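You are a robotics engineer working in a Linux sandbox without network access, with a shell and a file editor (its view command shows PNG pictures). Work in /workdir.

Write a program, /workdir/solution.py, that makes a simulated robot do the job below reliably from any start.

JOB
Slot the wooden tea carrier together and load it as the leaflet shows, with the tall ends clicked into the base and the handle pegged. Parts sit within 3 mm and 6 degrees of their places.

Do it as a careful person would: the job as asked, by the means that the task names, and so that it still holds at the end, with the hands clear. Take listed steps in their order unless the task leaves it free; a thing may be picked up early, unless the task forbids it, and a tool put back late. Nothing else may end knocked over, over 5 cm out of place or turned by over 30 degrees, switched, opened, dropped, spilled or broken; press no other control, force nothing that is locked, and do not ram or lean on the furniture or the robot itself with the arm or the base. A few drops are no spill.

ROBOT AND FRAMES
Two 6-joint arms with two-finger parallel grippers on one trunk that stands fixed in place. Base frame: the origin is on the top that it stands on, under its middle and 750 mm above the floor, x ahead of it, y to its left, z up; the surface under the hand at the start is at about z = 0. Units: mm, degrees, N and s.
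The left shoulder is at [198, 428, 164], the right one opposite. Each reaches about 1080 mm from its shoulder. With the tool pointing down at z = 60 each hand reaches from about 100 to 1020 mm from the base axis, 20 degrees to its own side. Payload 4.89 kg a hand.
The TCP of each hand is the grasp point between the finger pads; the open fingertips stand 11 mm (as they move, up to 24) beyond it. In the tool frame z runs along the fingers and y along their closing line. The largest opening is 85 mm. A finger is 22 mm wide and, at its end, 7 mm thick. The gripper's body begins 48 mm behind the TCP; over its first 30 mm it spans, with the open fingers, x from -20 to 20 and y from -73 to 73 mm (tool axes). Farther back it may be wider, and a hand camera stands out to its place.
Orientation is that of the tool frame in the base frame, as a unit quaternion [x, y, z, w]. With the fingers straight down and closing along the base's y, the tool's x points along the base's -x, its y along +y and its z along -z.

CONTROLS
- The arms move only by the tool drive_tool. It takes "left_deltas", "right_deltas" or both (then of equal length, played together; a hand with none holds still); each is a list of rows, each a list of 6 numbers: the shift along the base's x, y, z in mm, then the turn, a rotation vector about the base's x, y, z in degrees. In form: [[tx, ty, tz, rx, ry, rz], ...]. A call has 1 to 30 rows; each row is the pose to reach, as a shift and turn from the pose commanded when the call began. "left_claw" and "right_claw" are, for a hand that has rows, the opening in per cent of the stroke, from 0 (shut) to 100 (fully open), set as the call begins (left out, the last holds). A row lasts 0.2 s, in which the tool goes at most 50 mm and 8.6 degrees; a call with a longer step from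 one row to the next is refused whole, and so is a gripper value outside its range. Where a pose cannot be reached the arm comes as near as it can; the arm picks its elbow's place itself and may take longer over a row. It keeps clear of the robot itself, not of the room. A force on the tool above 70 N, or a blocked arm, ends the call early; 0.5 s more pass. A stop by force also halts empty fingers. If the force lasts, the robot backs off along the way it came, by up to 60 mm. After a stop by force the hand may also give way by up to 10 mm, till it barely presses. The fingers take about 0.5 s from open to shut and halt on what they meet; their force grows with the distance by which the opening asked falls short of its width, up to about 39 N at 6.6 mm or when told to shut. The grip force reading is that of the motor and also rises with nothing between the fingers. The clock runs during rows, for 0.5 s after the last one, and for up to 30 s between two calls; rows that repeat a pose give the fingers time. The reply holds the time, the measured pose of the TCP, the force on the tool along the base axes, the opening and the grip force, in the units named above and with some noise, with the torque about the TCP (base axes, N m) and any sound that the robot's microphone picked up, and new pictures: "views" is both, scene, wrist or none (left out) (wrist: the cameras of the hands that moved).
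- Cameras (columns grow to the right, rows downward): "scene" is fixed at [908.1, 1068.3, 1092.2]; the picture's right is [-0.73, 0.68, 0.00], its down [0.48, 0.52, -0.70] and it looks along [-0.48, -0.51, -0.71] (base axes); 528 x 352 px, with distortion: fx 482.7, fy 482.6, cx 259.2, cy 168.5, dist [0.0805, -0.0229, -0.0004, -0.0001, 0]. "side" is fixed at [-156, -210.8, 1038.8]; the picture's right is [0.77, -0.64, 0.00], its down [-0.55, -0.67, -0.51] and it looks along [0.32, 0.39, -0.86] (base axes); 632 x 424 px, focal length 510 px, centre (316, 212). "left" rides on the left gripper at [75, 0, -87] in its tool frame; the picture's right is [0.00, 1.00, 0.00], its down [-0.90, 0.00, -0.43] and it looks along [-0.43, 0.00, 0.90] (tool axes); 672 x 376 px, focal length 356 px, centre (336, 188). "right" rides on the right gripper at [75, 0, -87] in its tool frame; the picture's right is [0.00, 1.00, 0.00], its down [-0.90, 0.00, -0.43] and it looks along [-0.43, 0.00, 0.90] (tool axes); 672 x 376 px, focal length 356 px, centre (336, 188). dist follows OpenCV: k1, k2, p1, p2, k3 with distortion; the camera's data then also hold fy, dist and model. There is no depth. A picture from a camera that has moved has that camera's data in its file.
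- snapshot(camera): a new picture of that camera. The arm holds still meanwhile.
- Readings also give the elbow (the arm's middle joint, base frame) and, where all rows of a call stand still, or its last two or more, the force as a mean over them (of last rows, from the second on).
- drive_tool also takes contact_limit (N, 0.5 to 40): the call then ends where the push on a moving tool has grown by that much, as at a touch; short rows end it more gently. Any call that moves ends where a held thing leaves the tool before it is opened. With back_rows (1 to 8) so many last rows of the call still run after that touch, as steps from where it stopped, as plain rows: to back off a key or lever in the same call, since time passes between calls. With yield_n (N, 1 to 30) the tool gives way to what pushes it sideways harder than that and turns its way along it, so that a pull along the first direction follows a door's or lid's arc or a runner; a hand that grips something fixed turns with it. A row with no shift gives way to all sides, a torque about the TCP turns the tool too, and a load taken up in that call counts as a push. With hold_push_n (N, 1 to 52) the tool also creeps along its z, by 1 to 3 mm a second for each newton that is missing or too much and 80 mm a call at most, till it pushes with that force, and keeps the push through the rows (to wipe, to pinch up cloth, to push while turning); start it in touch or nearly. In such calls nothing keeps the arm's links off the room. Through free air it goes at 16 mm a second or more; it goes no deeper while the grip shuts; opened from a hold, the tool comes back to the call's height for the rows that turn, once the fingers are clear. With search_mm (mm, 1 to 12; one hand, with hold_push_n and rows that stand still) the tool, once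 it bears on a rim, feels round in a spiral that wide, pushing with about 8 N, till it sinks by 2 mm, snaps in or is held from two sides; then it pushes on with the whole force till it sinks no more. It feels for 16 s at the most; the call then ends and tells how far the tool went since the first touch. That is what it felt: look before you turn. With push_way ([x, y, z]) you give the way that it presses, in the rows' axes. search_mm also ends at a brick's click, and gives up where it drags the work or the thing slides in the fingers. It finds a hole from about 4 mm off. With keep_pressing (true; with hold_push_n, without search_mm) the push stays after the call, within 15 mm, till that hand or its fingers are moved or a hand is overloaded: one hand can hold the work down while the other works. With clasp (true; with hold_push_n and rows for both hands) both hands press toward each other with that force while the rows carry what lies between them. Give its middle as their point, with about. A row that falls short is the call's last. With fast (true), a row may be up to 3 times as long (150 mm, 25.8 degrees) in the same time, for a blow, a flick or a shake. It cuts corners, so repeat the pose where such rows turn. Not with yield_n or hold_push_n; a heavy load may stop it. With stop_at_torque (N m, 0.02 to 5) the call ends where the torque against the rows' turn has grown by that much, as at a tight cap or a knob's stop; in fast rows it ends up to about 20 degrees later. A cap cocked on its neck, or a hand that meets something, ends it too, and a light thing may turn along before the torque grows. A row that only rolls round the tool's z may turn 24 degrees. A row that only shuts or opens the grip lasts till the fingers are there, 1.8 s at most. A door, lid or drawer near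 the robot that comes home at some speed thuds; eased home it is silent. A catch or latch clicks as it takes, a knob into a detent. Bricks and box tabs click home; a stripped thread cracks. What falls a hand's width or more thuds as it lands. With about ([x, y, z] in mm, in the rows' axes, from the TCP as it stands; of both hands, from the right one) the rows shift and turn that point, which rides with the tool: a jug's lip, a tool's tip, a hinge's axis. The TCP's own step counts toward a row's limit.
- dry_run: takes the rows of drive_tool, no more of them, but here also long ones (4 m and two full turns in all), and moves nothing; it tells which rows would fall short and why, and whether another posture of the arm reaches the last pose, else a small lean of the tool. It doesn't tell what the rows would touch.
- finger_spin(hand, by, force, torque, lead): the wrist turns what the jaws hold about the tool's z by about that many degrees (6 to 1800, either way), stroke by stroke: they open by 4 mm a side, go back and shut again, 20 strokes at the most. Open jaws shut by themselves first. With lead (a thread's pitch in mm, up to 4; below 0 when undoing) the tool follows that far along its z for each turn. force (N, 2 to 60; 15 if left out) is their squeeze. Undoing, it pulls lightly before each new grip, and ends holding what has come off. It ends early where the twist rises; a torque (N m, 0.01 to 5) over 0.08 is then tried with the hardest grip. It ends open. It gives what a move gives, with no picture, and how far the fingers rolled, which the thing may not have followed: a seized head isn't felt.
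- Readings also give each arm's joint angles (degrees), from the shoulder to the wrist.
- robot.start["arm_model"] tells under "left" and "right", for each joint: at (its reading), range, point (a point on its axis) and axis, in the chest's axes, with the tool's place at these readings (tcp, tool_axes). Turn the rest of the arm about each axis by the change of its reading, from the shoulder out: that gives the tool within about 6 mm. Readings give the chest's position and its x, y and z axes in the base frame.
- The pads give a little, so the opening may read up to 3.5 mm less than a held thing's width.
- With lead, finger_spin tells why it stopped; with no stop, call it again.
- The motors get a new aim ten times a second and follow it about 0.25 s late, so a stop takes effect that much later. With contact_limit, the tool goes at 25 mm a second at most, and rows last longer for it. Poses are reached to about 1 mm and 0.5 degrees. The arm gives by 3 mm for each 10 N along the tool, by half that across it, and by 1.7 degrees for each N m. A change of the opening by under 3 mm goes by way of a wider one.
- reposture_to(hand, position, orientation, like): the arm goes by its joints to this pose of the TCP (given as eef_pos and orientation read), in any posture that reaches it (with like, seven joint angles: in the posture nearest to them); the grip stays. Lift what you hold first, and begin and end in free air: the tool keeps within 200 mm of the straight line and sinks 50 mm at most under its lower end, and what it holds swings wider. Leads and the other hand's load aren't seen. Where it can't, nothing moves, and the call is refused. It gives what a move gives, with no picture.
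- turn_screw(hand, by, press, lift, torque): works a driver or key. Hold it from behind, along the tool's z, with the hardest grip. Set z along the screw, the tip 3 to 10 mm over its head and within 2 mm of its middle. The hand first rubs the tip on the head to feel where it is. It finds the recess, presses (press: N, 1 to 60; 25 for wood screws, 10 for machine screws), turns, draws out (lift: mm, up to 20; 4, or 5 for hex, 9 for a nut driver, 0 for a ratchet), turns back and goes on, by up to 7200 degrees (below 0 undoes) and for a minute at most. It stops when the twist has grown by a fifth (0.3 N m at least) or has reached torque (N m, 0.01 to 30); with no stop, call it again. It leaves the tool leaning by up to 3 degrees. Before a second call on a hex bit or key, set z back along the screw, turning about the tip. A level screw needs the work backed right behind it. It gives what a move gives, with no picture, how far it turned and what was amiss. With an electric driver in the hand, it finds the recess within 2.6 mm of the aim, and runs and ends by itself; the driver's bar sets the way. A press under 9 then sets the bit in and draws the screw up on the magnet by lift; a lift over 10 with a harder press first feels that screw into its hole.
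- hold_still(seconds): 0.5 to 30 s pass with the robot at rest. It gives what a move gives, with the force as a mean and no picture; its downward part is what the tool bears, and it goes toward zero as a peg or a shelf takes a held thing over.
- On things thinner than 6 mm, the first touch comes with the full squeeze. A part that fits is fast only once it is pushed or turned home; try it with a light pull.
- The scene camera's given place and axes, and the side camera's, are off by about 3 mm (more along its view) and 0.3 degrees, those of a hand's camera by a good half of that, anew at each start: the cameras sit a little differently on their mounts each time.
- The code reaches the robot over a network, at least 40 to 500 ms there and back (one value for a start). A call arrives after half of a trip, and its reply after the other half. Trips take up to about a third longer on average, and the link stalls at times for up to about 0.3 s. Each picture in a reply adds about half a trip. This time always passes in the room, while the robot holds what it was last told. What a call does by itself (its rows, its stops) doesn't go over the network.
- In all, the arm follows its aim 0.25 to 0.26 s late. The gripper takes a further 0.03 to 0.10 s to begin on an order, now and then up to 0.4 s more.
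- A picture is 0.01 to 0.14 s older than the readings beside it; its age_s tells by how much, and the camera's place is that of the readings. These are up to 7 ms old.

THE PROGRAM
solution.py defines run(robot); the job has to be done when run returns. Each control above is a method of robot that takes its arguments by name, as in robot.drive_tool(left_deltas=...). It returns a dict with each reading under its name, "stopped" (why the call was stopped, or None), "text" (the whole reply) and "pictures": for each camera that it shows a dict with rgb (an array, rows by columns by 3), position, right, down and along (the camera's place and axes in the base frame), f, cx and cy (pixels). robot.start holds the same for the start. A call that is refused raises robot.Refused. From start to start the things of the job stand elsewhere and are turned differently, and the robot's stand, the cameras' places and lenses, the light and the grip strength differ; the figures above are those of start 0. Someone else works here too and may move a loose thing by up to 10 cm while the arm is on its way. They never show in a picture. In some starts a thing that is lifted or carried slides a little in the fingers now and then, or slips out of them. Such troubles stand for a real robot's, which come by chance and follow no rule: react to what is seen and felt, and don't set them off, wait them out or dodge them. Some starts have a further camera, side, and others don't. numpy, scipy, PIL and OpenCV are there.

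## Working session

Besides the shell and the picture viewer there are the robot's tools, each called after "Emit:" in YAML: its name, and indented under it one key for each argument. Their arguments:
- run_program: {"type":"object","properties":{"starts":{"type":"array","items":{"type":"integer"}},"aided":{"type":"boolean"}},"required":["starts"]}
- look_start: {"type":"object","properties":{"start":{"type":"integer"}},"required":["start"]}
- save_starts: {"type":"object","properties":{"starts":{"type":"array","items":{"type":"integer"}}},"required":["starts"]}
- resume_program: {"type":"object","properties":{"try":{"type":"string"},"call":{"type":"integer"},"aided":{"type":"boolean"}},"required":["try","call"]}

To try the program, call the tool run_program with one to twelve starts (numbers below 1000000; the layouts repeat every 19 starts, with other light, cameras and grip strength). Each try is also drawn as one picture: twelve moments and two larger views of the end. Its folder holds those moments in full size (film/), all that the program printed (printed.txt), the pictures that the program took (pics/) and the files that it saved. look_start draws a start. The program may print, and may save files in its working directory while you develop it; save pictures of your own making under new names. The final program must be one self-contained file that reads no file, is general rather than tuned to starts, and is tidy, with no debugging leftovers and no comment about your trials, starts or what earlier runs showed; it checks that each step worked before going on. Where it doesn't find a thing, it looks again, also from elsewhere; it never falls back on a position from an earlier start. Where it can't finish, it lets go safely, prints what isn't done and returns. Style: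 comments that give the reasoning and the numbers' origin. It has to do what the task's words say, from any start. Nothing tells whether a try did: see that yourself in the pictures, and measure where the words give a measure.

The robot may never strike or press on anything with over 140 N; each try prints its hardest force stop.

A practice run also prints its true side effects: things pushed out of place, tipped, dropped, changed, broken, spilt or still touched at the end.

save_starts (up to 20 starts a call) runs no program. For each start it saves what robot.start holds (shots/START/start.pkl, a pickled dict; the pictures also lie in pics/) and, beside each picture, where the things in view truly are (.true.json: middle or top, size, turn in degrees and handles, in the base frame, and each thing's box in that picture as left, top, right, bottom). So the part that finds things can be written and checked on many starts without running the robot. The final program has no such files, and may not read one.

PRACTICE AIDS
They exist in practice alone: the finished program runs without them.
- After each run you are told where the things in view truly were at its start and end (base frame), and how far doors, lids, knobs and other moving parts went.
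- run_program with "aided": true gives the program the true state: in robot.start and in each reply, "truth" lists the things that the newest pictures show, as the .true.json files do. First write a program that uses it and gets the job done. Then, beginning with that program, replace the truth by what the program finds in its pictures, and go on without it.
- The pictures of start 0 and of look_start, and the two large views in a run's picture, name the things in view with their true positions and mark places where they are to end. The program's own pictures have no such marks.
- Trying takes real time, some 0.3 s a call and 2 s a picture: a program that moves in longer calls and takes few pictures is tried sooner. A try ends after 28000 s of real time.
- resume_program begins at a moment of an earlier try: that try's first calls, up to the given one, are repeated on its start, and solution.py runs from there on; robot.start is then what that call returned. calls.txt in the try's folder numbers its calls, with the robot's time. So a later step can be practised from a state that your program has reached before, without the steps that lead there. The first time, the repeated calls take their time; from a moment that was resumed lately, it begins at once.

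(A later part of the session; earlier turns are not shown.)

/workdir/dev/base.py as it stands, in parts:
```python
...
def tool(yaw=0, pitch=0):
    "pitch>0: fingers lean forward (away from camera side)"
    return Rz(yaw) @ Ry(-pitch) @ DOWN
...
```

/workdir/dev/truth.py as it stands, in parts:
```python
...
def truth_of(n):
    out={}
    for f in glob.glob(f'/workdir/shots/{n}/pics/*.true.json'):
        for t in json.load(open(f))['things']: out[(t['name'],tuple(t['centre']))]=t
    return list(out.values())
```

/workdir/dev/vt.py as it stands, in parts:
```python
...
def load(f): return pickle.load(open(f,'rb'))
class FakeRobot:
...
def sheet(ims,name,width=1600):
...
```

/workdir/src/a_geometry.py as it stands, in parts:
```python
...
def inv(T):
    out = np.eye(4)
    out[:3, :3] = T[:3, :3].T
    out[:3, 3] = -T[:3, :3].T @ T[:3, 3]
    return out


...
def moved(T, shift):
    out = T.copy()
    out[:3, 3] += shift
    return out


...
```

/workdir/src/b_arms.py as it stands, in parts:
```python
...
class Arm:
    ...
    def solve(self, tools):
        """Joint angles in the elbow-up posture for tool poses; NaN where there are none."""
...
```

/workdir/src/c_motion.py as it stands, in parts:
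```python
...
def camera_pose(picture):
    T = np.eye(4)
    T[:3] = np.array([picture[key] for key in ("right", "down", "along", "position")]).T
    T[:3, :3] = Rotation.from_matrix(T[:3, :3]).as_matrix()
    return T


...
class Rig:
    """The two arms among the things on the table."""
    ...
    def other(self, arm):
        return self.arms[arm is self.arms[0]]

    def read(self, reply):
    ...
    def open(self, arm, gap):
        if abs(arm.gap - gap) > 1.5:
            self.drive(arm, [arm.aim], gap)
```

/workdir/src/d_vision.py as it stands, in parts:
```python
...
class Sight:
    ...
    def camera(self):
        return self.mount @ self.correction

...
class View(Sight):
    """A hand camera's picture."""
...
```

```bash
cd /workdir; cat src/d_vision.py src/e_survey.py
```

```text
# ---------------------------------------------------------------------------------------------
# Seeing: edge models fitted to the hand cameras' pictures
# ---------------------------------------------------------------------------------------------

LINEAR = ((np.arange(256) / 255) ** 2.2).astype(np.float32)  # grey levels as light


class Sight:
    """What a hand's camera can see from a tool pose, with both arms in its way."""

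    def __init__(self, arm, other, tool, q, picture):
        self.arm, self.mount, self.correction = arm, tool @ arm.lens, arm.eye
        self.f, self.size = picture["f"], np.array(picture["rgb"].shape[1::-1])
        self.centre = np.array([picture["cx"], picture["cy"]]) - 0.5  # as an array index
        self.hands = [Thing(hand_shape(round(arm.gap)), tool),
                      Thing(hand_shape(round(other.gap)), other.tool)]
        self.links = np.concatenate(arm.link_balls(q)[0][:3] + other.link_balls(other.q)[0], 1)[0]

    @property
    def camera(self):
        return self.mount @ self.correction

    def project(self, points):
        """Array indices (column, row) of points; far outside for those behind the camera."""
        local = apply(inv(self.camera), points)
        return self.centre + self.f * local[..., :2] / np.maximum(local[..., 2:], 1e-3)

    def inside(self, pixels, border=2):
        return np.all((pixels > border) & (pixels < self.size - 1 - border), -1)

    def sees(self, points, things, own=None):
        """Which points are in the picture and not behind the robot or one of the things."""
        seen = self.inside(self.project(points), 5)
        seen[seen] = in_sight(self.camera[:3, 3], points[seen], [*self.hands, *things], self.links, own)
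        return seen


class View(Sight):
    """A hand camera's picture."""

    def __init__(self, arm, other, picture):
        super().__init__(arm, other, arm.tool, arm.q, picture)
        self.rgb = np.ascontiguousarray(picture["rgb"])
        self.light = LINEAR[self.rgb]
        # Edge directions as doubled angles, so that an edge's two polarities agree. Contrast is
        # relative, for shaded parts to count, and saturates well above the picture's grain.
        levels = cv2.GaussianBlur(np.log(self.rgb.astype(np.float32) + 14), (0, 0), 0.8)
        gx, gy = (cv2.Sobel(levels, -1, *order, ksize=3) / 8 for order in ((1, 0), (0, 1)))
        xx, yy, xy = (np.sum(a * b, 2) for a, b in ((gx, gx), (gy, gy), (gx, gy)))
        floor = max(0.06 ** 2, 9 * np.median(xx + yy))
        self.field = np.dstack([xx - yy, 2 * xy]) / (xx + yy + floor)[..., None]

    def edge_peaks(self, pixels, normals, reach):
        """Along each normal, the offsets and strengths of the four clearest colour steps."""
        offsets = np.arange(-reach - 1.5, reach + 1.6, 0.5)
        grid = pixels[:, None] + offsets[:, None] * normals[:, None]
        along = normals[:, None, ::-1] * (1, -1)
        profile = sum(cv2.remap(self.light, (grid + k * along).astype(np.float32), None,
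                                cv2.INTER_CUBIC, borderMode=cv2.BORDER_REPLICATE) for k in (-1, 0, 1)) / 3
        profile = np.maximum(profile, 0)
        # A step is placed in linear light, where blur does not shift it, and weighed in grey levels.
        rise = norm(profile[:, 2:] - profile[:, :-2])
        grey = norm(np.sqrt(profile[:, 2:] + 0.002) - np.sqrt(profile[:, :-2] + 0.002))
        before, at, after = rise[:, :-2], rise[:, 1:-1], rise[:, 2:]
        strength = np.where((at >= before) & (at > after), grey[:, 1:-1], 0)
        where = offsets[2:-2] + 0.25 * (before - after) / np.minimum(before - 2 * at + after, -1e-9)
        best = np.argsort(-strength, 1)[:, :4]
        return np.take_along_axis(where, best, 1), np.take_along_axis(strength, best, 1)


def in_sight(eye, points, things, balls, own=None):
    """Which points the eye sees past the things and the balls. The points lie on `own`."""
    seen = np.ones(len(points), bool)
    rays = points - eye
    lengths = norm(rays)
    rays = rays / lengths[:, None]

    def passing(centres):
        """How near each ray comes to each centre."""
        ahead = (centres - eye) @ rays.T
        nearest = np.clip(ahead, 0, lengths)
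        return np.sqrt(np.maximum(norm(centres - eye)[:, None] ** 2 - nearest * (2 * ahead - nearest), 0))

    if len(balls):
        seen &= np.all(passing(balls[:, :3]) > balls[:, 3:], 0)
    for thing in things:
        near = seen & (passing(thing.middle[None])[0] < thing.shape.radius)
        if near.any():
            to_thing = inv(thing.pose)
            local = apply(to_thing, eye), apply(to_thing, points[near])
            grow = 1.5 if thing is not own else -4.0 if thing.shape.round else -1.0
            seen[near] = ~np.any([solid.hides(*local, grow) for solid in thing.shape.solids], 0)
    return seen


def edges_in(view, members, things):
    """Points and tangents of the members' edges that the view shows apart from each other."""
    found = []
    for number, thing in enumerate(members):
        points, tangents, edge = thing.shape.edges_seen_from(apply(inv(thing.pose), view.camera[:3, 3]))
        points = apply(thing.pose, points)
        seen = view.sees(points, {*things, *members}, thing)
        found.append(np.c_[points, tangents @ thing.pose[:3, :3].T, edge + 1000 * number][seen])
    found = np.vstack(found)
    pixels = view.project(found[:, :3])
    ahead = view.project(found[:, :3] + found[:, 3:6]) - pixels
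    scale = view.f / norm(found[:, :3] - view.camera[:3, 3])
    keep = norm(ahead) > 0.25 * scale  # not seen end-on
    return found[keep, :3], found[keep, 3:6], found[keep, 6]


def picture_normals(view, points, tangents):
    pixels = view.project(points)
    return pixels, unit(view.project(points + tangents) - pixels)[..., ::-1] * (1, -1)


class Body:
    """Things that move as one in a fit. `spread` is how far they may be off: shifts and turns
    in the axes of `frame`."""

    def __init__(self, members, spread, frame=None):
        self.members, self.spread = members, np.maximum(spread, 1e-3)
        self.frame = self.prior = members[0].pose if frame is None else frame
        self.share, self.count = 0.0, 0  # of its edge points in sight, those that were found

    def shift(self, step):
        self.place(self.frame @ twist(step))

    def place(self, frame):
        change, self.frame = frame @ inv(self.frame), frame
        for thing in self.members:
            thing.pose = change @ thing.pose


def fit(views, bodies, things, loose=None, doubt=(2.0, 1.0, 0.5)):
    """Moves the bodies until their edges lie on those in the views.

    The camera of the arm `loose` may move as well. `doubt` is how many pixels the edges may be
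    off, round by round.
    """
    camera_spread = np.array([2, 2, 2, 0.35, 0.35, 0.35])  # what the mounts and readings are off
    spread = np.concatenate([body.spread for body in bodies] + [camera_spread])
    nudge = np.zeros(6)
    for blur in doubt:
        sightings = []
        for index, body in enumerate(bodies):
            for view in views:
                points, tangents, edges = edges_in(view, body.members, things)
                if len(points):
                    pixels, normals = picture_normals(view, points, tangents)
                    offsets, strengths = view.edge_peaks(pixels, normals, np.ceil(2.5 * blur + 0.5))
                    sightings.append((index, view, apply(inv(body.frame), points), normals,
                                      np.sum(pixels * normals, 1)[:, None] + offsets,
                                      strengths ** 2 / (strengths ** 2 + 0.04 ** 2) * (strengths + 0.1),
                                      crowded(pixels, normals, edges)))
        for _ in range(6):
            off = np.concatenate([untwist(inv(b.prior) @ b.frame) for b in bodies] + [nudge])
            normal, right = np.diag(spread ** -2.0), -off / spread ** 2
            hits = np.zeros((len(bodies), 2))
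            for index, view, local, normals, peaks, strengths, crowd in sightings:
                to_camera = inv(view.camera) @ bodies[index].frame
                seen = apply(to_camera, local)
                misses = peaks - np.sum((view.centre + view.f * seen[:, :2] / seen[:, 2:]) * normals, 1)[:, None]
                likely = strengths * np.exp(-0.5 * (misses / blur) ** 2)
                miss = np.take_along_axis(misses, likely.argmax(1)[:, None], 1)[:, 0]
                weight = likely.max(1) / (likely.max(1) + 0.05) * np.where(crowd, 0.15, 1) / (0.3 + blur) ** 2
                slope = view.f / seen[:, 2:] * np.c_[normals, -np.sum(normals * seen[:, :2], 1) / seen[:, 2]]
                rows = np.zeros((len(miss), len(spread)))
                in_body = slope @ to_camera[:3, :3]
                rows[:, 6 * index:6 * index + 6] = np.c_[in_body, np.radians(np.cross(local, in_body))]
                if view.arm is loose:
                    rows[:, -6:] = -np.c_[slope, np.radians(np.cross(seen, slope))]
                normal += rows.T * weight @ rows
                right += rows.T @ (weight * miss)
                hits[index] += np.sum((np.abs(miss) < 1) & (likely.max(1) > 0.01)), len(miss)
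            step = np.linalg.solve(normal, right)
            for index, body in enumerate(bodies):
                body.shift(step[6 * index:6 * index + 6])
            nudge += step[-6:]
            for view in views:
                if view.arm is loose:
                    view.correction = view.correction @ twist(step[-6:])
    errors = np.sqrt(np.diag(np.linalg.inv(normal)))
    for index, body in enumerate(bodies):
        body.share, body.count = hits[index, 0] / max(hits[index, 1], 1), hits[index, 0]
        body.error = errors[6 * index:6 * index + 6]


def crowded(pixels, normals, edges):
    """Which edge points have another edge running beside them, too near to tell the two apart."""
    first, second = cKDTree(pixels).query_pairs(7, output_type="ndarray").T
    beside = ((edges[first] != edges[second]) & (np.abs(np.sum(normals[first] * normals[second], 1)) > 0.95)
              & (np.abs(np.sum((pixels[first] - pixels[second]) * normals[first], 1)) < 2.2)
              & (np.abs(np.sum((pixels[first] - pixels[second]) * normals[first], 1)) > 0.5))
    return np.isin(np.arange(len(pixels)), np.r_[first[beside], second[beside]])


def agreement(view, points, tangents, changes, blur=0.0):
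    """How well the picture's edges run along the given ones after each of the pose changes:
    the sum over the points, from -1 to 1 each, and the number of points in the picture."""
    field = cv2.GaussianBlur(view.field, (0, 0), blur) if blur else view.field
    sums, counts = np.zeros((2, len(changes)))
    to_camera = (inv(view.camera) @ changes).astype(np.float32)
    points, tangents = np.c_[points, np.ones(len(points))].T.astype(np.float32), tangents.T.astype(np.float32)
    for start in range(0, len(changes), 2000):
        part = np.s_[start:start + 2000]
        p, t = to_camera[part, :3] @ points, to_camera[part, :3, :3] @ tangents
        depth = np.maximum(p[:, 2], 1e-3)
        u, v = p[:, 0] / depth, p[:, 1] / depth
        du, dv = t[:, 0] - u * t[:, 2], t[:, 1] - v * t[:, 2]
        u, v = (np.float32(c) + np.float32(view.f) * w for c, w in zip(view.centre, (u, v)))
        found = cv2.remap(field, u, v, cv2.INTER_LINEAR)
        sums[part] = np.sum((found[..., 0] * (dv * dv - du * du) - found[..., 1] * 2 * du * dv)
                            / (du * du + dv * dv + 1e-6), 1)
        counts[part] = np.sum((u > 0) & (u < view.size[0] - 1) & (v > 0) & (v < view.size[1] - 1), 1)
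    return sums, counts


def grid_of(ranges, steps):
    """Pose changes on a grid: six half-ranges and steps, for shifts and turns."""
    axes = [np.arange(-(r // s), r // s + 0.5) * s if r else [0.0] for r, s in zip(ranges, steps)]
    grid = np.stack(np.meshgrid(*axes, indexing="ij"), -1).reshape(-1, 6)
    changes = np.tile(np.eye(4), (len(grid), 1, 1))
    changes[:, :3, :3] = Rotation.from_rotvec(grid[:, 3:], degrees=True).as_matrix()
    changes[:, :3, 3] = grid[:, :3]
    return changes


def scan(views, body, things, ranges, pixels=1.5):
    """Puts the body at the pose on a grid where its edges agree best, so that a fit does not
    settle on a neighbouring edge. Returns the mean agreement there."""
    middle = body.members[0].middle
    step = pixels * min(norm(view.camera[:3, 3] - middle) / view.f for view in views)
    lever = max(norm(t.middle - body.frame[:3, 3]) + 0.7 * t.shape.radius for t in body.members)
    frames = body.frame @ grid_of(ranges, [step] * 3 + [np.degrees(step / lever)] * 3)
    total = np.zeros((2, len(frames)))
    for view in views:
        points, tangents, _ = edges_in(view, body.members, things)
        if len(points):
            few = np.s_[::1 + len(points) // 160]
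            total += agreement(view, points[few], tangents[few], frames @ inv(body.frame), pixels / 2)
    scores = total[0] / (total[1] + 10)
    body.place(frames[scores.argmax()])
    body.prior = body.frame
    return scores.max()


def support(views, members, things):
    """The mean agreement of the members' edges with the views where they now stand; it tends
    to 0 where few of them are in sight."""
    total = np.zeros(2)
    for view in views:
        points, tangents, _ = edges_in(view, members, things)
        if len(points):
            total += np.ravel(agreement(view, points, tangents, np.eye(4)[None]))
    return total[0] / (total[1] + 8)


# ---------------------------------------------------------------------------------------------
# Looking about
# ---------------------------------------------------------------------------------------------

CAMERA_TILT = 25.5  # of a hand camera's view against the fingers
SURVEY_HEIGHT = 520.0  # 1.5 mm a pixel, so that a peg's head is 10 pixels wide
PRESENT = 0.4       # edges agree by 0.55 to 0.9 where a thing is, by under 0.3 elsewhere


class Eyes:
    """Takes the cameras where they can see, and keeps the things' poses up to date."""

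    def __init__(self, rig):
        self.rig, self.robot = rig, rig.robot

    def look(self, arm):
        picture = self.robot.snapshot(camera=arm.name)["pictures"][arm.name]
        arm.tool = moved(camera_pose(picture) @ inv(arm.lens), arm.level * Z)  # the newest reading
        if arm.held:
            arm.held.pose = arm.tool @ arm.grip
        return View(arm, self.rig.other(arm), picture)

    def vantages(self, arm, points, distances, downs, heading=None, subject=(), runs=()):
        """(cost, tool pose) from which the arm's camera sees the points, the best first.

        The camera stands at one of the distances, looks down at one of the angles, and as nearly
        along `heading` as it can. `runs` are what the other arm has to do meanwhile.
        """
        rig, other, middle = self.rig, self.rig.other(arm), points.mean(0)
        tools, costs = [], []
        for yaw, (i, down), (j, distance) in itertools.product(
                range(0, 360, 15), enumerate(downs), enumerate(distances)):
            # The fingers hang into the picture, so the subject goes 8 degrees below its middle.
            tool = tool_at(0, 0, 0, yaw, 98 - down - CAMERA_TILT)
            eye = middle - distance * pose(yaw=yaw, pitch=down)[:3, 0]
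            tools.append(moved(tool, eye - (tool @ arm.lens)[:3, 3]))
            askew = 0 if heading is None else min(abs(wrap(yaw - h)) for h in np.atleast_1d(heading))
            costs.append(6 * i + 4 * j + (askew / 12) ** 2)
        angles = arm.solve(tools)
        costs = np.array(costs) + 0.04 * norm(angles - arm.q)
        picture = self.robot.start["pictures"][arm.name]
        things = [thing for thing in rig.things if thing not in subject]
        partner = None if runs else rig.post(other)
        found = []
        for k in np.argsort(costs)[:np.isfinite(costs).sum()]:
            if found and costs[k] > min(cost for cost, _ in found):
                break
            if rig.slack(arm, angles[k], partner=partner)[0] < 3:
                continue
            sight = Sight(arm, other, tools[k], angles[k], picture)
            if not runs:  # the other arm can be sent out of the way
                sight.hands.pop()
            hidden = 1 - sight.sees(points, things).mean()
            if hidden < 0.7 and (not runs or rig.room_for(other, runs, arm.all_balls(angles[k])) >= 0):
                found.append((costs[k] + 100 * hidden, tools[k]))
        return sorted(found, key=lambda option: option[0])

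    def view_of(self, arms, points, distances, downs, heading=None, subject=(), runs=()):
        """A picture of the points by whichever of the arms sees them best; None if none can."""
        options = [(cost, arm, tool) for arm in arms
                   for cost, tool in self.vantages(arm, points, distances, downs, heading, subject, runs)]
        for _, arm, tool in sorted(options, key=lambda option: option[0])[:3]:
            try:
                self.rig.travel(arm, tool, alone=bool(runs))
            except NoWay:
                continue
            return self.look(arm)
        return None

    def next_survey_view(self, spots, wanted, earlier, wary):
        """Takes the picture that shows the most of the wanted table spots from a new place, and
        lowers their weights. While `wary`, the tall ends may stand anywhere, so no shoulder turns outward."""
        rig, options = self.rig, []
        for arm in rig.arms:
            tools = []
            for x, y, yaw, down in itertools.product(range(50, 501, 150), range(-550, 751, 130),
                                                     range(0, 360, 30), (90, 70)):
                tool = tool_at(0, 0, 0, yaw, 98 - down - CAMERA_TILT)
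                tools.append(moved(tool, (x, y, SURVEY_HEIGHT) - (tool @ arm.lens)[:3, 3]))
            angles = arm.solve(tools)
            picture = self.robot.start["pictures"][arm.name]
            sight = Sight(arm, rig.other(arm), arm.tool, arm.q, picture)
            for tool, q in zip(tools, angles):
                if q[0] > (-45 if wary else -120):
                    sight.mount = tool @ arm.lens
                    worth = wanted * np.minimum(600 / norm(spots - sight.mount[:3, 3]), 1) ** 4
                    worth *= sight.inside(sight.project(spots), 15) / (1 + norm(q - arm.q) / 1000)
                    worth *= min([1] + [0.2 + norm(view.mount[:3, 3] - sight.mount[:3, 3]) / 300
                                        for view in earlier])
                    options.append((worth.sum(), worth, arm, tool, q))
        options.sort(key=lambda option: -option[0])
        tried = []
        for most, worth, arm, tool, q in options[:400]:
            if tried and 0.8 * most < max(option[0] for option in tried):
                break
            if rig.slack(arm, q)[0] > 0:
                sight = Sight(arm, rig.other(arm), tool, q, self.robot.start["pictures"][arm.name])
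                tried.append((worth[sight.sees(spots, KEEP_OUT)].sum(), arm, tool))
        for _, arm, tool in sorted(tried, key=lambda option: -option[0])[:8]:
            try:
                rig.travel(arm, tool, alone=True)
            except NoWay:
                continue
            view = self.look(arm)
            near = np.minimum(600 / norm(spots - view.camera[:3, 3]), 1) ** 4
            wanted *= 1 - 0.7 * near * view.sees(spots, KEEP_OUT)
            return view
        raise Trouble("no hand can get a further view of the table")

    def calibrate(self, base):
        """Measures how each camera sits on its mount, and each arm's height error.

        The base is the gauge: it must come out the same from above and from two sides, and flat
        on the table.
        """
        rig = self.rig
        corners = apply(base.pose, [(x, y, BASE_TOP) for x in (-134, 0, 134) for y in (-98, 0, 98)])
        for arm in rig.arms:
            toward = np.degrees(np.arctan2(*(base.middle - arm.hub)[1::-1]))
            views = [self.view_of([arm], corners, (320, 370, 430), downs, toward + turn, [base])
                     for downs, turn in (((85, 75), 0), ((52, 62, 72), -65), ((52, 62, 72), 65))]
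            views = [view for view in views if view]
            body = Body([base], [5, 5, 3, 0.3, 0.3, 2])
            scan(views[:1], body, rig.things, [9, 9, 0, 0, 0, 3])
            fit(views, [body], rig.things, arm, (4, 2, 1, 0.5, 0.5))
            if support(views, [base], rig.things) < PRESENT:
                raise Trouble("the base is not where it was seen")
            arm.eye, arm.level = views[0].correction, -base.pose[2, 3]
            arm.tool, arm.aim = moved(arm.tool, arm.level * Z), moved(arm.aim, arm.level * Z)
            base.pose = pose(*base.pose[:2, 3], 0, yaw_of(base.pose))

    def confirm(self, thing, views, reach=9.0):
        """Fits a thing on the table, with all that stands with it, near where it is believed to
        be. Returns whether it is there; if not, the belief stays."""
        things, group = self.rig.things, thing.group
        before = [member.pose for member in group]
        level = pose(*group[0].pose[:3, 3], yaw_of(group[0].pose))
        turn = 0 if thing.shape.round else reach / 3
        body = Body(group, [4, 4, 0.7, 0.15, 0.15, 12 if thing.shape is CREAMER else turn], level)
        scan(views, body, things, [reach, reach, 0, 0, 0, turn])
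        fit(views, [body], things)
        if support(views, group, things) > PRESENT:
            return True
        for member, old in zip(group, before):
            member.pose = old
        return False
```

```bash
cd /workdir; cat src/f_plan.py src/g_job.py; for f in vt truth fake s1; do echo "#### $f"; cat dev/$f.py; done
```

```text
# ---------------------------------------------------------------------------------------------
# Choosing a hand and a grip for a move from the table to a place
# ---------------------------------------------------------------------------------------------

class Grip:
    """The tool's pose in a thing's frame, the width between the pads there, and the openings
    to come and to go with. The cheaper grips are preferred."""

    def __init__(self, cost, tool, width, come, go):
        self.cost, self.tool, self.width, self.come, self.go = cost, tool, width, come, go


def grips_for(shape):
    """The grips on a thing that stands as it is delivered. Shut pads reach from 14 mm behind
    the TCP to 24 beyond it."""
    leans = [(0, 0), (6, 15), (6, -15), (14, 30), (14, -30)]

    def along_board(height, places):
        return [Grip(cost + abs(x) / 4, tool_at(x, 0, height + abs(lean) / 10, yaw, lean), 8, 24, 16)
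                for x in places for yaw in (0, 180) for cost, lean in leans]

    def on_wall(radius, height, width):
        return [Grip(cost, tool_at(0, radius, height + 6, yaw, lean), width, 20, 11)
                for yaw in (0, 180) for cost, lean in leans]

    if shape is TALL_END:  # the pads bear above and below the window
        return along_board(118, [0])
    if shape is CROSS:     # the tips stay 7 mm above the rack
        return along_board(44, [0, -37, 37])
    if shape in (CENTRE, RAIL):
        return along_board(42, [0, -12, 12] if shape is CENTRE else [0, -12, 12, -76, 76])
    if shape is BAR:       # by the 31 mm that stay outside the tall end
        return [Grip(cost, tool_at(-137 - abs(lean) / 6, 0, 22, yaw, lean * (1 if yaw == 0 else -1)), 18, 34, 28)
                for yaw in (0, 180) for cost, lean in ((0, 0), (6, 15), (14, 30))]
    if shape is PEG:       # off the pads' middle, which else would rub on the tall end
        return [Grip(cost, tool_at(x, 0, 54, 0, lean), 15, 36, 24) for x in (-3, 3) for cost, lean in leans]
    if shape is CUP:       # fingers round a cup would meet the tall end or the bar
        return on_wall(25.8, 68, 3.4)
    if shape is POT:
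        return on_wall(25.2, 58, 3.5)
    if shape is CREAMER:   # round the rim, beside the spout
        return [Grip(cost + abs(turn) / 3, tool_at(0, 0, 76, yaw + turn, lean), 43, 62, 52)
                for yaw in (0, 180) for turn in (0, -25, 25) for cost, lean in leans]
    return [Grip(cost, tool_at(0, 0, 37 + abs(lean) / 10, 0, lean), 15, 36, 24) for cost, lean in leans]


def same_looking(shape):
    """The turns after which a thing is as it was."""
    if shape is CREAMER:
        return [np.eye(4)]
    return [pose(yaw=yaw) for yaw in range(0, 360, 15 if shape.round else 180)]


class Place:
    """Where a part belongs on its host, and the shifts from there, in the host's axes, of the
    points that it passes on its way in."""

    def __init__(self, shape, host, at, way=()):
        self.shape, self.host, self.at, self.way = shape, host, at, way

    def poses(self, turn):
        """The part's poses from the start of its way to its place."""
        return [self.host.pose @ moved(self.at, shift) @ turn for shift in (*self.way, np.zeros(3))]


def lifted(tool, gap, load=None):
    """The tool pose straight above from which hand and load pass over everything."""
    points = apply(tool, hand_balls(round(gap))[:, :3])
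    if load:
        points = np.vstack([points, apply(tool @ load[1], load[0].balls[:, :3])])
    return moved(tool, max(OVER_ALL + 5 - points[:, 2].min(), 40) * Z)


class Plan:
    """Who takes a thing how, and to which place. The turns are from same_looking."""

    def __init__(self, arm, thing, grip, place=None, turn_in=None, turn_out=None):
        self.arm, self.thing, self.grip, self.place = arm, thing, grip, place
        self.turn_in, self.turn_out = turn_in, turn_out

    def taking(self):
        """The runs down to the thing and up with it."""
        thing, grip = self.thing, self.grip
        tool, load = thing.pose @ self.turn_in @ grip.tool, (thing.shape, inv(grip.tool))
        rack = [member for member in thing.group[:1] if member is not thing] or [thing]
        return [Run([lifted(tool, grip.come), tool], grip.come, gripped=[thing], margin=3),
                Run([tool, lifted(tool, grip.width, load)], grip.width, load, [thing], rack, margin=1)]

    def putting(self, hold=None):
        """The runs into the place and away from it; `hold` is the thing in the tool frame."""
        hold = inv(self.grip.tool) if hold is None else hold
        tools = [T @ inv(hold) for T in self.place.poses(self.turn_out)]
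        load, carrier = (self.thing.shape, hold), self.place.host.group
        return [Run([lifted(tools[0], self.grip.width, load), *tools], self.grip.width, load,
                    [self.thing], carrier, margin=1.5),
                Run([tools[-1], lifted(tools[-1], self.grip.go)], self.grip.go, gripped=[self.thing],
                    margin=1.5)]


def tightness(rig, arm, runs, bound):
    """A cost for runs, which grows where room is short or the other arm has to make way;
    inf where they are not free or would cost more than `bound`."""
    other = rig.other(arm)
    slack = rig.room_for(arm, runs, rig.post(other))
    cost = 2.5 * max(8 - slack, 0)
    if slack < 0 or cost >= bound or rig.rest_for(arm, runs) is None:
        return np.inf
    return cost


def cheapest(rig, arm, options, bound):
    """(cost, choice) of the best of (choice, runs); short joint moves are preferred."""
    angles = arm.solve([runs[0].poses[-1] for _, runs in options])
    costs = 0.02 * norm(angles - arm.q) + 0.03 * np.maximum(np.abs(angles[:, 5]) - 120, 0)
    best = np.inf, None
    for k in np.argsort(costs)[:np.isfinite(costs).sum()]:
        if costs[k] >= min(bound, best[0]) - 1:
            break
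        cost = costs[k] + tightness(rig, arm, options[k][1], min(bound, best[0]) - costs[k])
        if cost < best[0]:
            best = cost, options[k][0]
    return best


def choose(rig, things, places, grips=None, shunned=()):
    """The cheapest plan that takes one of the things to one of the places, or None."""
    shape = things[0].shape
    turns = same_looking(shape)
    least, best = np.inf, None
    for grip in sorted(grips or grips_for(shape), key=lambda grip: grip.cost):
        for arm in rig.arms:
            if grip.cost >= least:
                return best
            outs = [Plan(arm, things[0], grip, place, None, turn) for place in places for turn in turns]
            cost_out, out = cheapest(rig, arm, [(p, p.putting()) for p in outs], least - grip.cost)
            if out is None:
                continue
            plans = [Plan(arm, thing, grip, out.place, turn, out.turn_out) for thing in things for turn in turns]
            options = [(p, p.taking()) for p in plans]
            options = [(p, runs) for p, runs in options if not any(
                arm is who and norm(delta(tool, runs[0].poses[-1])) < 20 for who, tool in shunned)]
            if not options:
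                continue
            cost_in, plan = cheapest(rig, arm, options, least - grip.cost - cost_out)
            if plan and grip.cost + cost_out + cost_in < least:
                least, best = grip.cost + cost_out + cost_in, plan
                best.cost = least
    return best


# ---------------------------------------------------------------------------------------------
# The job
# ---------------------------------------------------------------------------------------------

CELL_X, CELL_Y = 76.0, 37.0  # the middles of the cells between the boards


def places_for(shape, carrier):
    """The places of a kind of part, as the leaflet shows them."""
    base = carrier[0]

    def host(kind):
        return next(thing for thing in carrier if thing.shape is kind)

    def past_bar(x, side, foot, height, yaw=0):
        """A 55 mm thing would graze the bar, so it keeps 4 mm further out till it is below."""
        under = GROOVE_FLOOR + WINDOW - 8 - 4 - foot - height
        return Place(shape, base, pose(x, side * CELL_Y, foot, yaw),
                     [(0, 4 * side, under), (0, 0, under - 3)])

    far = 1 if base.pose[0, 1] > 0 else -1  # the side of the carrier away from the robot
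    if shape in (TALL_END, CROSS):
        groove = END_GROOVE if shape is TALL_END else CROSS_GROOVE
        return [Place(shape, base, pose(x, 0, GROOVE_FLOOR, 90)) for x in (-groove, groove)]
    if shape in (CENTRE, RAIL):
        return [Place(shape, base, pose(0, y, BASE_TOP))
                for y in ([0] if shape is CENTRE else [-RAIL_NOTCH, RAIL_NOTCH])]
    if shape is BAR:  # from either end; its tip starts 15 mm before the tall end
        return [Place(shape, base, pose(0, 0, GROOVE_FLOOR + WINDOW - 7), [(282 * end, 0, 0)])
                for end in (-1, 1)]
    if shape is PEG:
        return [Place(shape, host(BAR), pose(x, 0, 14 - PEG_SHAFT)) for x in (-PEG_HOLE, PEG_HOLE)]
    if shape is CUP:
        return [past_bar(x, side, BASE_TOP, 68) for x in (-CELL_X, CELL_X) for side in (-1, 1)]
    if shape is POT:
        return [past_bar(0, far, BASE_TOP, 58)]
    if shape is CREAMER:  # the spout points outward
        return [past_bar(0, -far, BASE_TOP, 42, -90 * far)]
    pot = apply(inv(base.pose), host(POT).pose[:3, 3])
    lid = past_bar(pot[0], np.sign(pot[1]), BASE_TOP + 58 - 4, 10)
    lid.at[1, 3] = pot[1]
    return [lid]


ORDER = [TALL_END] * 2 + [CROSS] * 2 + [CENTRE] + [RAIL] * 2 + [BAR] + [PEG] * 2 + [CUP] * 4 + [POT, CREAMER, LID]
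#### vt
import sys, glob, pickle, time
src=''.join(open(f).read() for f in sorted(glob.glob('/workdir/src/*.py')))
exec(src)
np.set_printoptions(precision=2, suppress=True, linewidth=170)
def load(f): return pickle.load(open(f,'rb'))
class FakeRobot:
    def __init__(s,n=0): s.start=load(f'/workdir/shots/{n}/start.pkl')
    class Refused(Exception): pass
def view_of(f, rig):
    d=load(f); rig.read(d['read']); p=d['pic']
    arm=min(rig.arms,key=lambda a:norm(a.tool[:3,3]-p['position']))
    arm.tool=moved(camera_pose(p)@inv(arm.lens),arm.level*Z)
    return View(arm,rig.other(arm),p)
SH={'grooved base':BASE,'tall end':TALL_END,'cross board':CROSS,'centre board':CENTRE,'side rail':RAIL,'handle bar':BAR,'locking peg':PEG,'flowered tea cup':CUP,'steel creamer':CREAMER,'blue sugar pot':POT,'blue pot lid':LID}
def draw(view, members, things=(), s=2, crop=None, gain=1.0):
    im=(255*(view.rgb[:,:,::-1]/255.)**(1/gain)).astype(np.uint8)
    im=cv2.resize(im,None,fx=s,fy=s,interpolation=cv2.INTER_CUBIC)
    P,T,E=edges_in(view,list(members),things)
    uv=(view.project(P)+.5)*s-.5
    for p in uv: cv2.circle(im,tuple(np.round(p*8).astype(int)),6,(0,255,0),-1,cv2.LINE_AA,3)
    if crop is not None and len(uv):
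        a=np.maximum(uv.min(0)-crop*s,0).astype(int); b=(uv.max(0)+crop*s).astype(int); im=im[a[1]:b[1],a[0]:b[0]]
    return np.ascontiguousarray(im[::-1,::-1])
def sheet(ims,name,width=1600):
    rows=[];row=[];w=0
    for i in ims:
        if row and w+i.shape[1]>width: rows.append(row);row=[];w=0
        row.append(i);w+=i.shape[1]+3
    rows.append(row)
    rows=[np.hstack([np.pad(i,((0,max(j.shape[0] for j in r)-i.shape[0]+3),(0,3),(0,0))) for i in r]) for r in rows]
    W=max(r.shape[1] for r in rows)
    cv2.imwrite(f'/workdir/v/{name}.png',np.vstack([np.pad(r,((0,0),(0,W-r.shape[1]),(0,0))) for r in rows]))
def pp(T): return np.r_[T[:3,3],Rotation.from_matrix(T[:3,:3]).as_euler('ZYX',degrees=True)]
exec(open('/workdir/dev/truth.py').read())
#### truth
import json, glob
SH={'grooved base':BASE,'tall end board':TALL_END,'cross board':CROSS,'centre board':CENTRE,'side rail':RAIL,'handle bar':BAR,'locking peg':PEG,'flowered tea cup':CUP,'steel creamer':CREAMER,'blue sugar pot':POT,'blue pot lid':LID}
def from_truth(t):
    sh=SH[t['name']]; yaw=t['yaw']+(90 if sh in (CROSS,TALL_END) else -90 if sh is CREAMER else 0)
    if sh is PEG and t['tilt']>45: return Thing(sh,pose(*t['centre'],yaw,90)@pose(0,0,-25))
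    return Thing(sh,pose(*t['centre'][:2],t['foot_top_z'][0],yaw))
def kit_from_truth(truth):
    th=[from_truth(t) for t in truth if t['name'] in SH]
    def group(*m):
        m=list(m)
        for t in m: t.group=m
    cr=[t for t in th if t.shape is CROSS]; mid=cr[0].pose.copy(); mid[:3,3]=(cr[0].pose[:3,3]+cr[1].pose[:3,3])/2
    th=[t for t in th if t.shape is not TALL_END]; th+=[Thing(TALL_END,mid@pose(0,y,0)) for y in (-60,60)]
    th.append(Thing(END_RACK,mid@pose(0,0,-5))); group(th[-1],*[t for t in th if t.shape in (CROSS,TALL_END)])
    rl=[t for t in th if t.shape is RAIL]; c=[t for t in th if t.shape is CENTRE][0]
    rl.sort(key=lambda t:norm(t.pose[:3,3]-c.pose[:3,3]))
    th.append(Thing(RAIL_RACK,rl[0].pose@pose(0,0,-5))); group(th[-1],c,*rl)
    b=[t for t in th if t.shape is BAR][0]
    th.append(Thing(BAR_RACK,b.pose@pose(0,0,-24))); group(th[-1],b)
    return th
def truth_of(n):
    out={}
    for f in glob.glob(f'/workdir/shots/{n}/pics/*.true.json'):
        for t in json.load(open(f))['things']: out[(t['name'],tuple(t['centre']))]=t
    return list(out.values())
#### fake
class KinRobot:
    "kinematic stand-in: rows are reached exactly; pictures are blank"
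    class Refused(Exception): pass
    def __init__(s,n):
        s.start=load(f'/workdir/shots/{n}/start.pkl'); s.rig=Rig(s); s.state=dict(s.start); s.calls=0; s.rows=0; s.pics=0
    def drive_tool(s,**k):
        s.calls+=1
        for a in s.rig.arms:
            rows=k.get(a.name+'_deltas')
            if rows:
                R=np.array([[0]*6]+rows); d=np.array([delta(twist(p),twist(q)) for p,q in zip(R,R[1:])])
                assert len(rows)<=30 and norm(d[:,:3]).max()<=50 and norm(d[:,3:]).max()<=8.6,(len(rows),norm(d[:,:3]).max(),norm(d[:,3:]).max())
                s.rows+=len(rows)
                T=twist(np.array(rows[-1])); T[:3,:3]=T[:3,:3]@a.aim[:3,:3]; T[:3,3]+=a.aim[:3,3]; a.aim=T
                q=a.solve(T)[0]; assert not np.isnan(q[0]),T
                s.state[a.name+'_eef_pos']=T[:3,3].tolist(); s.state[a.name+'_orientation']=Rotation.from_matrix(T[:3,:3]).as_quat(); s.state[a.name+'_joint angles']=np.insert(q,2,0)
                if a.name+'_claw' in k: s.state[a.name+'_finger_gap']=k[a.name+'_claw']*.85
        return dict(s.state,stopped=None,text='')
    def snapshot(s,camera):
        s.pics+=1
        a=[a for a in s.rig.arms if a.name==camera][0]; C=a.aim@a.lens
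        return dict(pictures={camera:dict(s.start['pictures'][camera],right=C[:3,0],down=C[:3,1],along=C[:3,2],position=C[:3,3])})
#### s1

import pickle, time
def run(robot):
    rig = Rig(robot); eyes = Eyes(rig)
    for arm in rig.arms:
        rig.line(arm, moved(arm.tool, (420 - arm.tool[2, 3]) * Z))
    rig.things = [Thing(Shape("unknown", [block(400, 800, -700, 900, 0, 280)]), np.eye(4))]
    spots = np.array([(x, y, 30.) for x in range(-90, 671, 40) for y in range(-590, 811, 40)])
    wanted = np.ones(len(spots)); out = []; views = []
    for k in range(9):
        t = time.time()
        v = eyes.next_survey_view(spots, wanted, views, True); views.append(v)
        if hasattr(robot, 'rig'): print(k, v.arm.name, v.camera[:3, 3].round(), v.camera[:3, 2].round(2), 'unseen %.2f once %.2f' % ((wanted > .6).mean(), (wanted > .2).mean()), round(time.time() - t, 1))
        out.append(dict(rgb=v.rgb, arm=v.arm.name, tools=[a.tool for a in rig.arms], q=[a.q for a in rig.arms]))
    if not hasattr(robot, 'rig'): pickle.dump(out, open('survey.pkl', 'wb'))
```

View /workdir/start0/pics/000_scene.png

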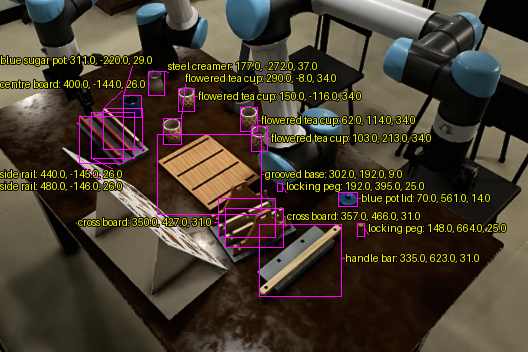

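```bash
cd /workdir; cat >> dev/vt.py <<'EOF'
def survey_of(n):
    f=(glob.glob(f'/workdir/runs/007_start{n}/survey.pkl')+glob.glob(f'/workdir/runs/010_start{n}/survey.pkl'))[-1]
    rb=FakeRobot(n); rig=Rig(rb); views=[]
    for d in load(f):
        for a,T,q in zip(rig.arms,d['tools'],d['q']): a.tool,a.q=T,q
        arm=[a for a in rig.arms if a.name==d['arm']][0]
        views.append(View(arm,rig.other(arm),dict(rb.start['pictures'][arm.name],rgb=d['rgb'])))
    return rig,views
EOF
cat > /tmp/t.py <<'EOF'
exec(open('/workdir/dev/vt.py').read())
rig,views=survey_of(8)
sheet([np.ascontiguousarray(v.rgb[::-1,::-1,::-1]) for v in views],'sv',2100)
for v in views: print(v.arm.name, v.camera[:3,3].round(), v.camera[:3,2].round(2))
for t in truth_of(8): print(t['name'],t['centre'],t['yaw'],t['tilt'])
EOF
python3 /tmp/t.py
```

```text
Traceback (most recent call last):
  File "/tmp/t.py", line 2, in <module>
    rig,views=survey_of(8)
              ~~~~~~~~~^^^
  File "<string>", line 36, in survey_of
IndexError: list index out of range
```

View /workdir/v/sv.png

```text
The path /workdir/v/sv.png does not exist. Please provide a valid path.
```

```bash
cd /workdir; ls runs; ls runs/010_start8 runs/007_start1; find runs -name survey.pkl | head -30
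```

```text
002_start0
003_start0
004_start0
005_start0
006_start4
007_start0
007_start1
007_start2
007_start3
007_start4
007_start5
007_start6
007_start7
007_start8
007_start9
008_start8
009_start4
010_start0
010_start10
010_start11
010_start12
010_start13
010_start14
010_start15
010_start16
010_start17
010_start18
010_start7
010_start8
runs/007_start1:
calls.txt
film
film.png
pics
printed.txt
solution.py

runs/010_start8:
calls.txt
film
film.png
pics
printed.txt
solution.py
```

```bash
cd /workdir; ls -la runs/010_start8/* | head -60; cat runs/010_start8/printed.txt | head; cat runs/010_start8/calls.txt | cut -c1-200 | head -30; ls runs/005_start0 | head -30
```

```text
-rw-r--r-- 1 agent agent     410 Jan  1  1970 runs/010_start8/calls.txt
-rw-r--r-- 1 agent agent 1452890 Jan  1  1970 runs/010_start8/film.png
-rw-r--r-- 1 agent agent     648 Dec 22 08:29 runs/010_start8/printed.txt
-rw-r--r-- 1 agent agent   72653 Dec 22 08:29 runs/010_start8/solution.py

runs/010_start8/film:
total 3360
drwxr-xr-x 2 agent agent   4096 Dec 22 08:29 .
drwxr-xr-x 4 agent agent   4096 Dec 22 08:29 ..
-rw-r--r-- 1 agent agent 301700 Jan  1  1970 00_0s.png
-rw-r--r-- 1 agent agent 277286 Jan  1  1970 01_6s.png
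-rw-r--r-- 1 agent agent 277798 Jan  1  1970 02_11s.png
-rw-r--r-- 1 agent agent 277798 Jan  1  1970 03_11s.png
-rw-r--r-- 1 agent agent 275906 Jan  1  1970 04_19s.png
-rw-r--r-- 1 agent agent 279628 Jan  1  1970 05_25s.png
-rw-r--r-- 1 agent agent 279088 Jan  1  1970 06_30s.png
-rw-r--r-- 1 agent agent 279494 Jan  1  1970 07_37s.png
-rw-r--r-- 1 agent agent 283890 Jan  1  1970 08_43s.png
-rw-r--r-- 1 agent agent 283890 Jan  1  1970 09_43s.png
-rw-r--r-- 1 agent agent 284675 Jan  1  1970 10_48s.png
-rw-r--r-- 1 agent agent 306313 Jan  1  1970 11_53s.png

runs/010_start8/pics:
total 4220
drwxr-xr-x 2 agent agent   4096 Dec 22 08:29 .
drwxr-xr-x 4 agent agent   4096 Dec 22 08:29 ..
-rw-r--r-- 1 agent agent    193 Jan  1  1970 000_left.json
-rw-r--r-- 1 agent agent 310964 Jan  1  1970 000_left.png
-rw-r--r-- 1 agent agent    192 Jan  1  1970 000_right.json
-rw-r--r-- 1 agent agent 355636 Jan  1  1970 000_right.png
-rw-r--r-- 1 agent agent    275 Jan  1  1970 000_scene.json
-rw-r--r-- 1 agent agent 268027 Jan  1  1970 000_scene.png
-rw-r--r-- 1 agent agent    198 Jan  1  1970 000_side.json
-rw-r--r-- 1 agent agent 356974 Jan  1  1970 000_side.png
-rw-r--r-- 1 agent agent    191 Jan  1  1970 005_right.json
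-rw-r--r-- 1 agent agent 361988 Jan  1  1970 005_right.png
-rw-r--r-- 1 agent agent    193 Jan  1  1970 007_left.json
-rw-r--r-- 1 agent agent 282597 Jan  1  1970 007_left.png
-rw-r--r-- 1 agent agent    190 Jan  1  1970 010_right.json
-rw-r--r-- 1 agent agent 335693 Jan  1  1970 010_right.png
-rw-r--r-- 1 agent agent    191 Jan  1  1970 013_right.json
-rw-r--r-- 1 agent agent 386511 Jan  1  1970 013_right.png
-rw-r--r-- 1 agent agent    195 Jan  1  1970 016_right.json
-rw-r--r-- 1 agent agent 289880 Jan  1  1970 016_right.png
-rw-r--r-- 1 agent agent    199 Jan  1  1970 018_right.json
-rw-r--r-- 1 agent agent 341654 Jan  1  1970 018_right.png
-rw-r--r-- 1 agent agent    192 Jan  1  1970 022_left.json
-rw-r--r-- 1 agent agent 290743 Jan  1  1970 022_left.png
-rw-r--r-- 1 agent agent    194 Jan  1  1970 026_left.json
-rw-r--r-- 1 agent agent 316099 Jan  1  1970 026_left.png
-rw-r--r-- 1 agent agent    195 Jan  1  1970 029_right.json
-rw-r--r-- 1 agent agent 342319 Jan  1  1970 029_right.png
0 right [ 51. -30. 519.] [ 0.47 -0.   -0.88] unseen 0.72 once 1.00 2.3
1 left [348. 621. 520.] [ 0.   -0.14 -0.99] unseen 0.45 once 0.97 2.2
2 right [ 351. -159.  521.] [ 0.14 -0.   -0.99] unseen 0.31 once 0.76 2.0
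3 right [350. 101. 522.] [-0.    0.47 -0.88] unseen 0.24 once 0.64 4.7
4 right [ 350. -550.  520.] [ 0.    0.14 -0.99] unseen 0.17 once 0.56 3.5
5 right [  47. -290.  521.] [-0.12  0.07 -0.99] unseen 0.13 once 0.52 2.7
6 left [350. 362. 519.] [-0.    0.47 -0.88] unseen 0.11 once 0.38 3.5
7 left [ 51. 232. 520.] [-0.14 -0.   -0.99] unseen 0.09 once 0.33 5.1
8 right [ 499. -292.  519.] [-0.12  0.07 -0.99] unseen 0.07 once 0.26 2.3
1 1.7 s drive_tool
2 3.5 s drive_tool
3 6.4 s drive_tool
4 6.9 s snapshot
5 11.0 s drive_tool
6 11.5 s snapshot
7 14.6 s drive_tool
8 15.1 s snapshot
9 19.3 s drive_tool
10 19.7 s snapshot
11 25.2 s drive_tool
12 25.6 s snapshot
13 30.1 s drive_tool
14 30.5 s snapshot
15 37.1 s drive_tool
16 37.5 s snapshot
17 42.8 s drive_tool
18 47.4 s drive_tool
19 47.9 s snapshot
20 52.1 s drive_tool
21 52.6 s snapshot
cal_left10.pkl
cal_left11.pkl
cal_left12.pkl
cal_left13.pkl
cal_left14.pkl
cal_left15.pkl
cal_left16.pkl
cal_left17.pkl
cal_left9.pkl
cal_right0.pkl
cal_right1.pkl
cal_right2.pkl
cal_right3.pkl
cal_right4.pkl
cal_right5.pkl
cal_right6.pkl
cal_right7.pkl
cal_right8.pkl
calls.txt
film
film.png
pics
printed.txt
solution.py
```

```bash
cd /workdir; cat runs/010_start8/pics/005_right.json; python3 - <<'EOF'
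s=open('/workdir/dev/vt.py').read()
s=s[:s.index('def survey_of')]
s+='''def pic_of(png):
    p=json.load(open(png[:-4]+'.json')); p=p.get('camera',p); p={k:np.array(v) if isinstance(v,list) else v for k,v in p.items()}
    p['rgb']=cv2.imread(png)[:,:,::-1].copy(); return p
def survey_of(n):
    d=sorted(glob.glob(f'/workdir/runs/007_start{n}')+glob.glob(f'/workdir/runs/010_start{n}'))[-1]
    rb=FakeRobot(n); rig=Rig(rb); views=[]
    for a in rig.arms: a.tool=moved(a.tool,(420-a.tool[2,3])*Z); a.q=a.solve(a.tool)[0]
    for f in sorted(glob.glob(d+'/pics/*.png')):
        if '/000_' in f: continue
        arm=[a for a in rig.arms if a.name in f.split('/')[-1]][0]
        p=dict(rb.start['pictures'][arm.name]); p.update(pic_of(f))
        arm.tool=camera_pose(p)@inv(arm.lens); arm.q=arm.solve(arm.tool)[0]
        views.append(View(arm,rig.other(arm),p))
    return rig,views
'''
open('/workdir/dev/vt.py','w').write(s)
EOF
python3 /tmp/t.py
```

```text
{"position": [50.6, -30.1, 519.3], "right": [0.0036, 1.0, -0.0007], "down": [0.884, -0.0029, 0.4674], "along": [0.4674, -0.0023, -0.884], "f": 356.2, "cx": 336.0, "cy": 188.0, "age_s": 0.023}right [ 51. -30. 519.] [ 0.47 -0.   -0.88]
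left [348. 621. 520.] [ 0.   -0.14 -0.99]
right [ 351. -159.  521.] [ 0.14 -0.   -0.99]
right [350. 101. 522.] [-0.    0.47 -0.88]
right [ 350. -550.  520.] [ 0.    0.14 -0.99]
right [  47. -290.  521.] [-0.12  0.07 -0.99]
left [350. 362. 519.] [-0.    0.47 -0.88]
left [ 51. 232. 520.] [-0.14 -0.   -0.99]
right [ 499. -292.  519.] [-0.12  0.07 -0.99]
grooved base [179.0, 215.0, 9.0] 178.0 0
cross board [345.0, 475.0, 31.0] -90.0 0
cross board [345.0, 435.0, 31.0] -90.0 0
centre board [378.0, -152.0, 26.0] -89.0 0
side rail [418.0, -151.0, 26.0] -89.0 0
side rail [458.0, -150.0, 26.0] -89.0 0
handle bar [392.0, 656.0, 31.0] -1.0 0
locking peg [218.0, 370.0, 25.0] -175.0 0
locking peg [495.0, 562.0, 7.0] 3.0 90
flowered tea cup [370.0, 92.0, 34.0] -152.0 0
flowered tea cup [296.0, -143.0, 34.0] -90.0 0
flowered tea cup [165.0, -67.0, 34.0] -44.0 0
flowered tea cup [563.0, -85.0, 34.0] 73.0 0
steel creamer [114.0, 35.0, 37.0] -170.0 0
blue sugar pot [202.0, -236.0, 29.0] 46.0 0
blue pot lid [378.0, 311.0, 14.0] -53.0 0
```

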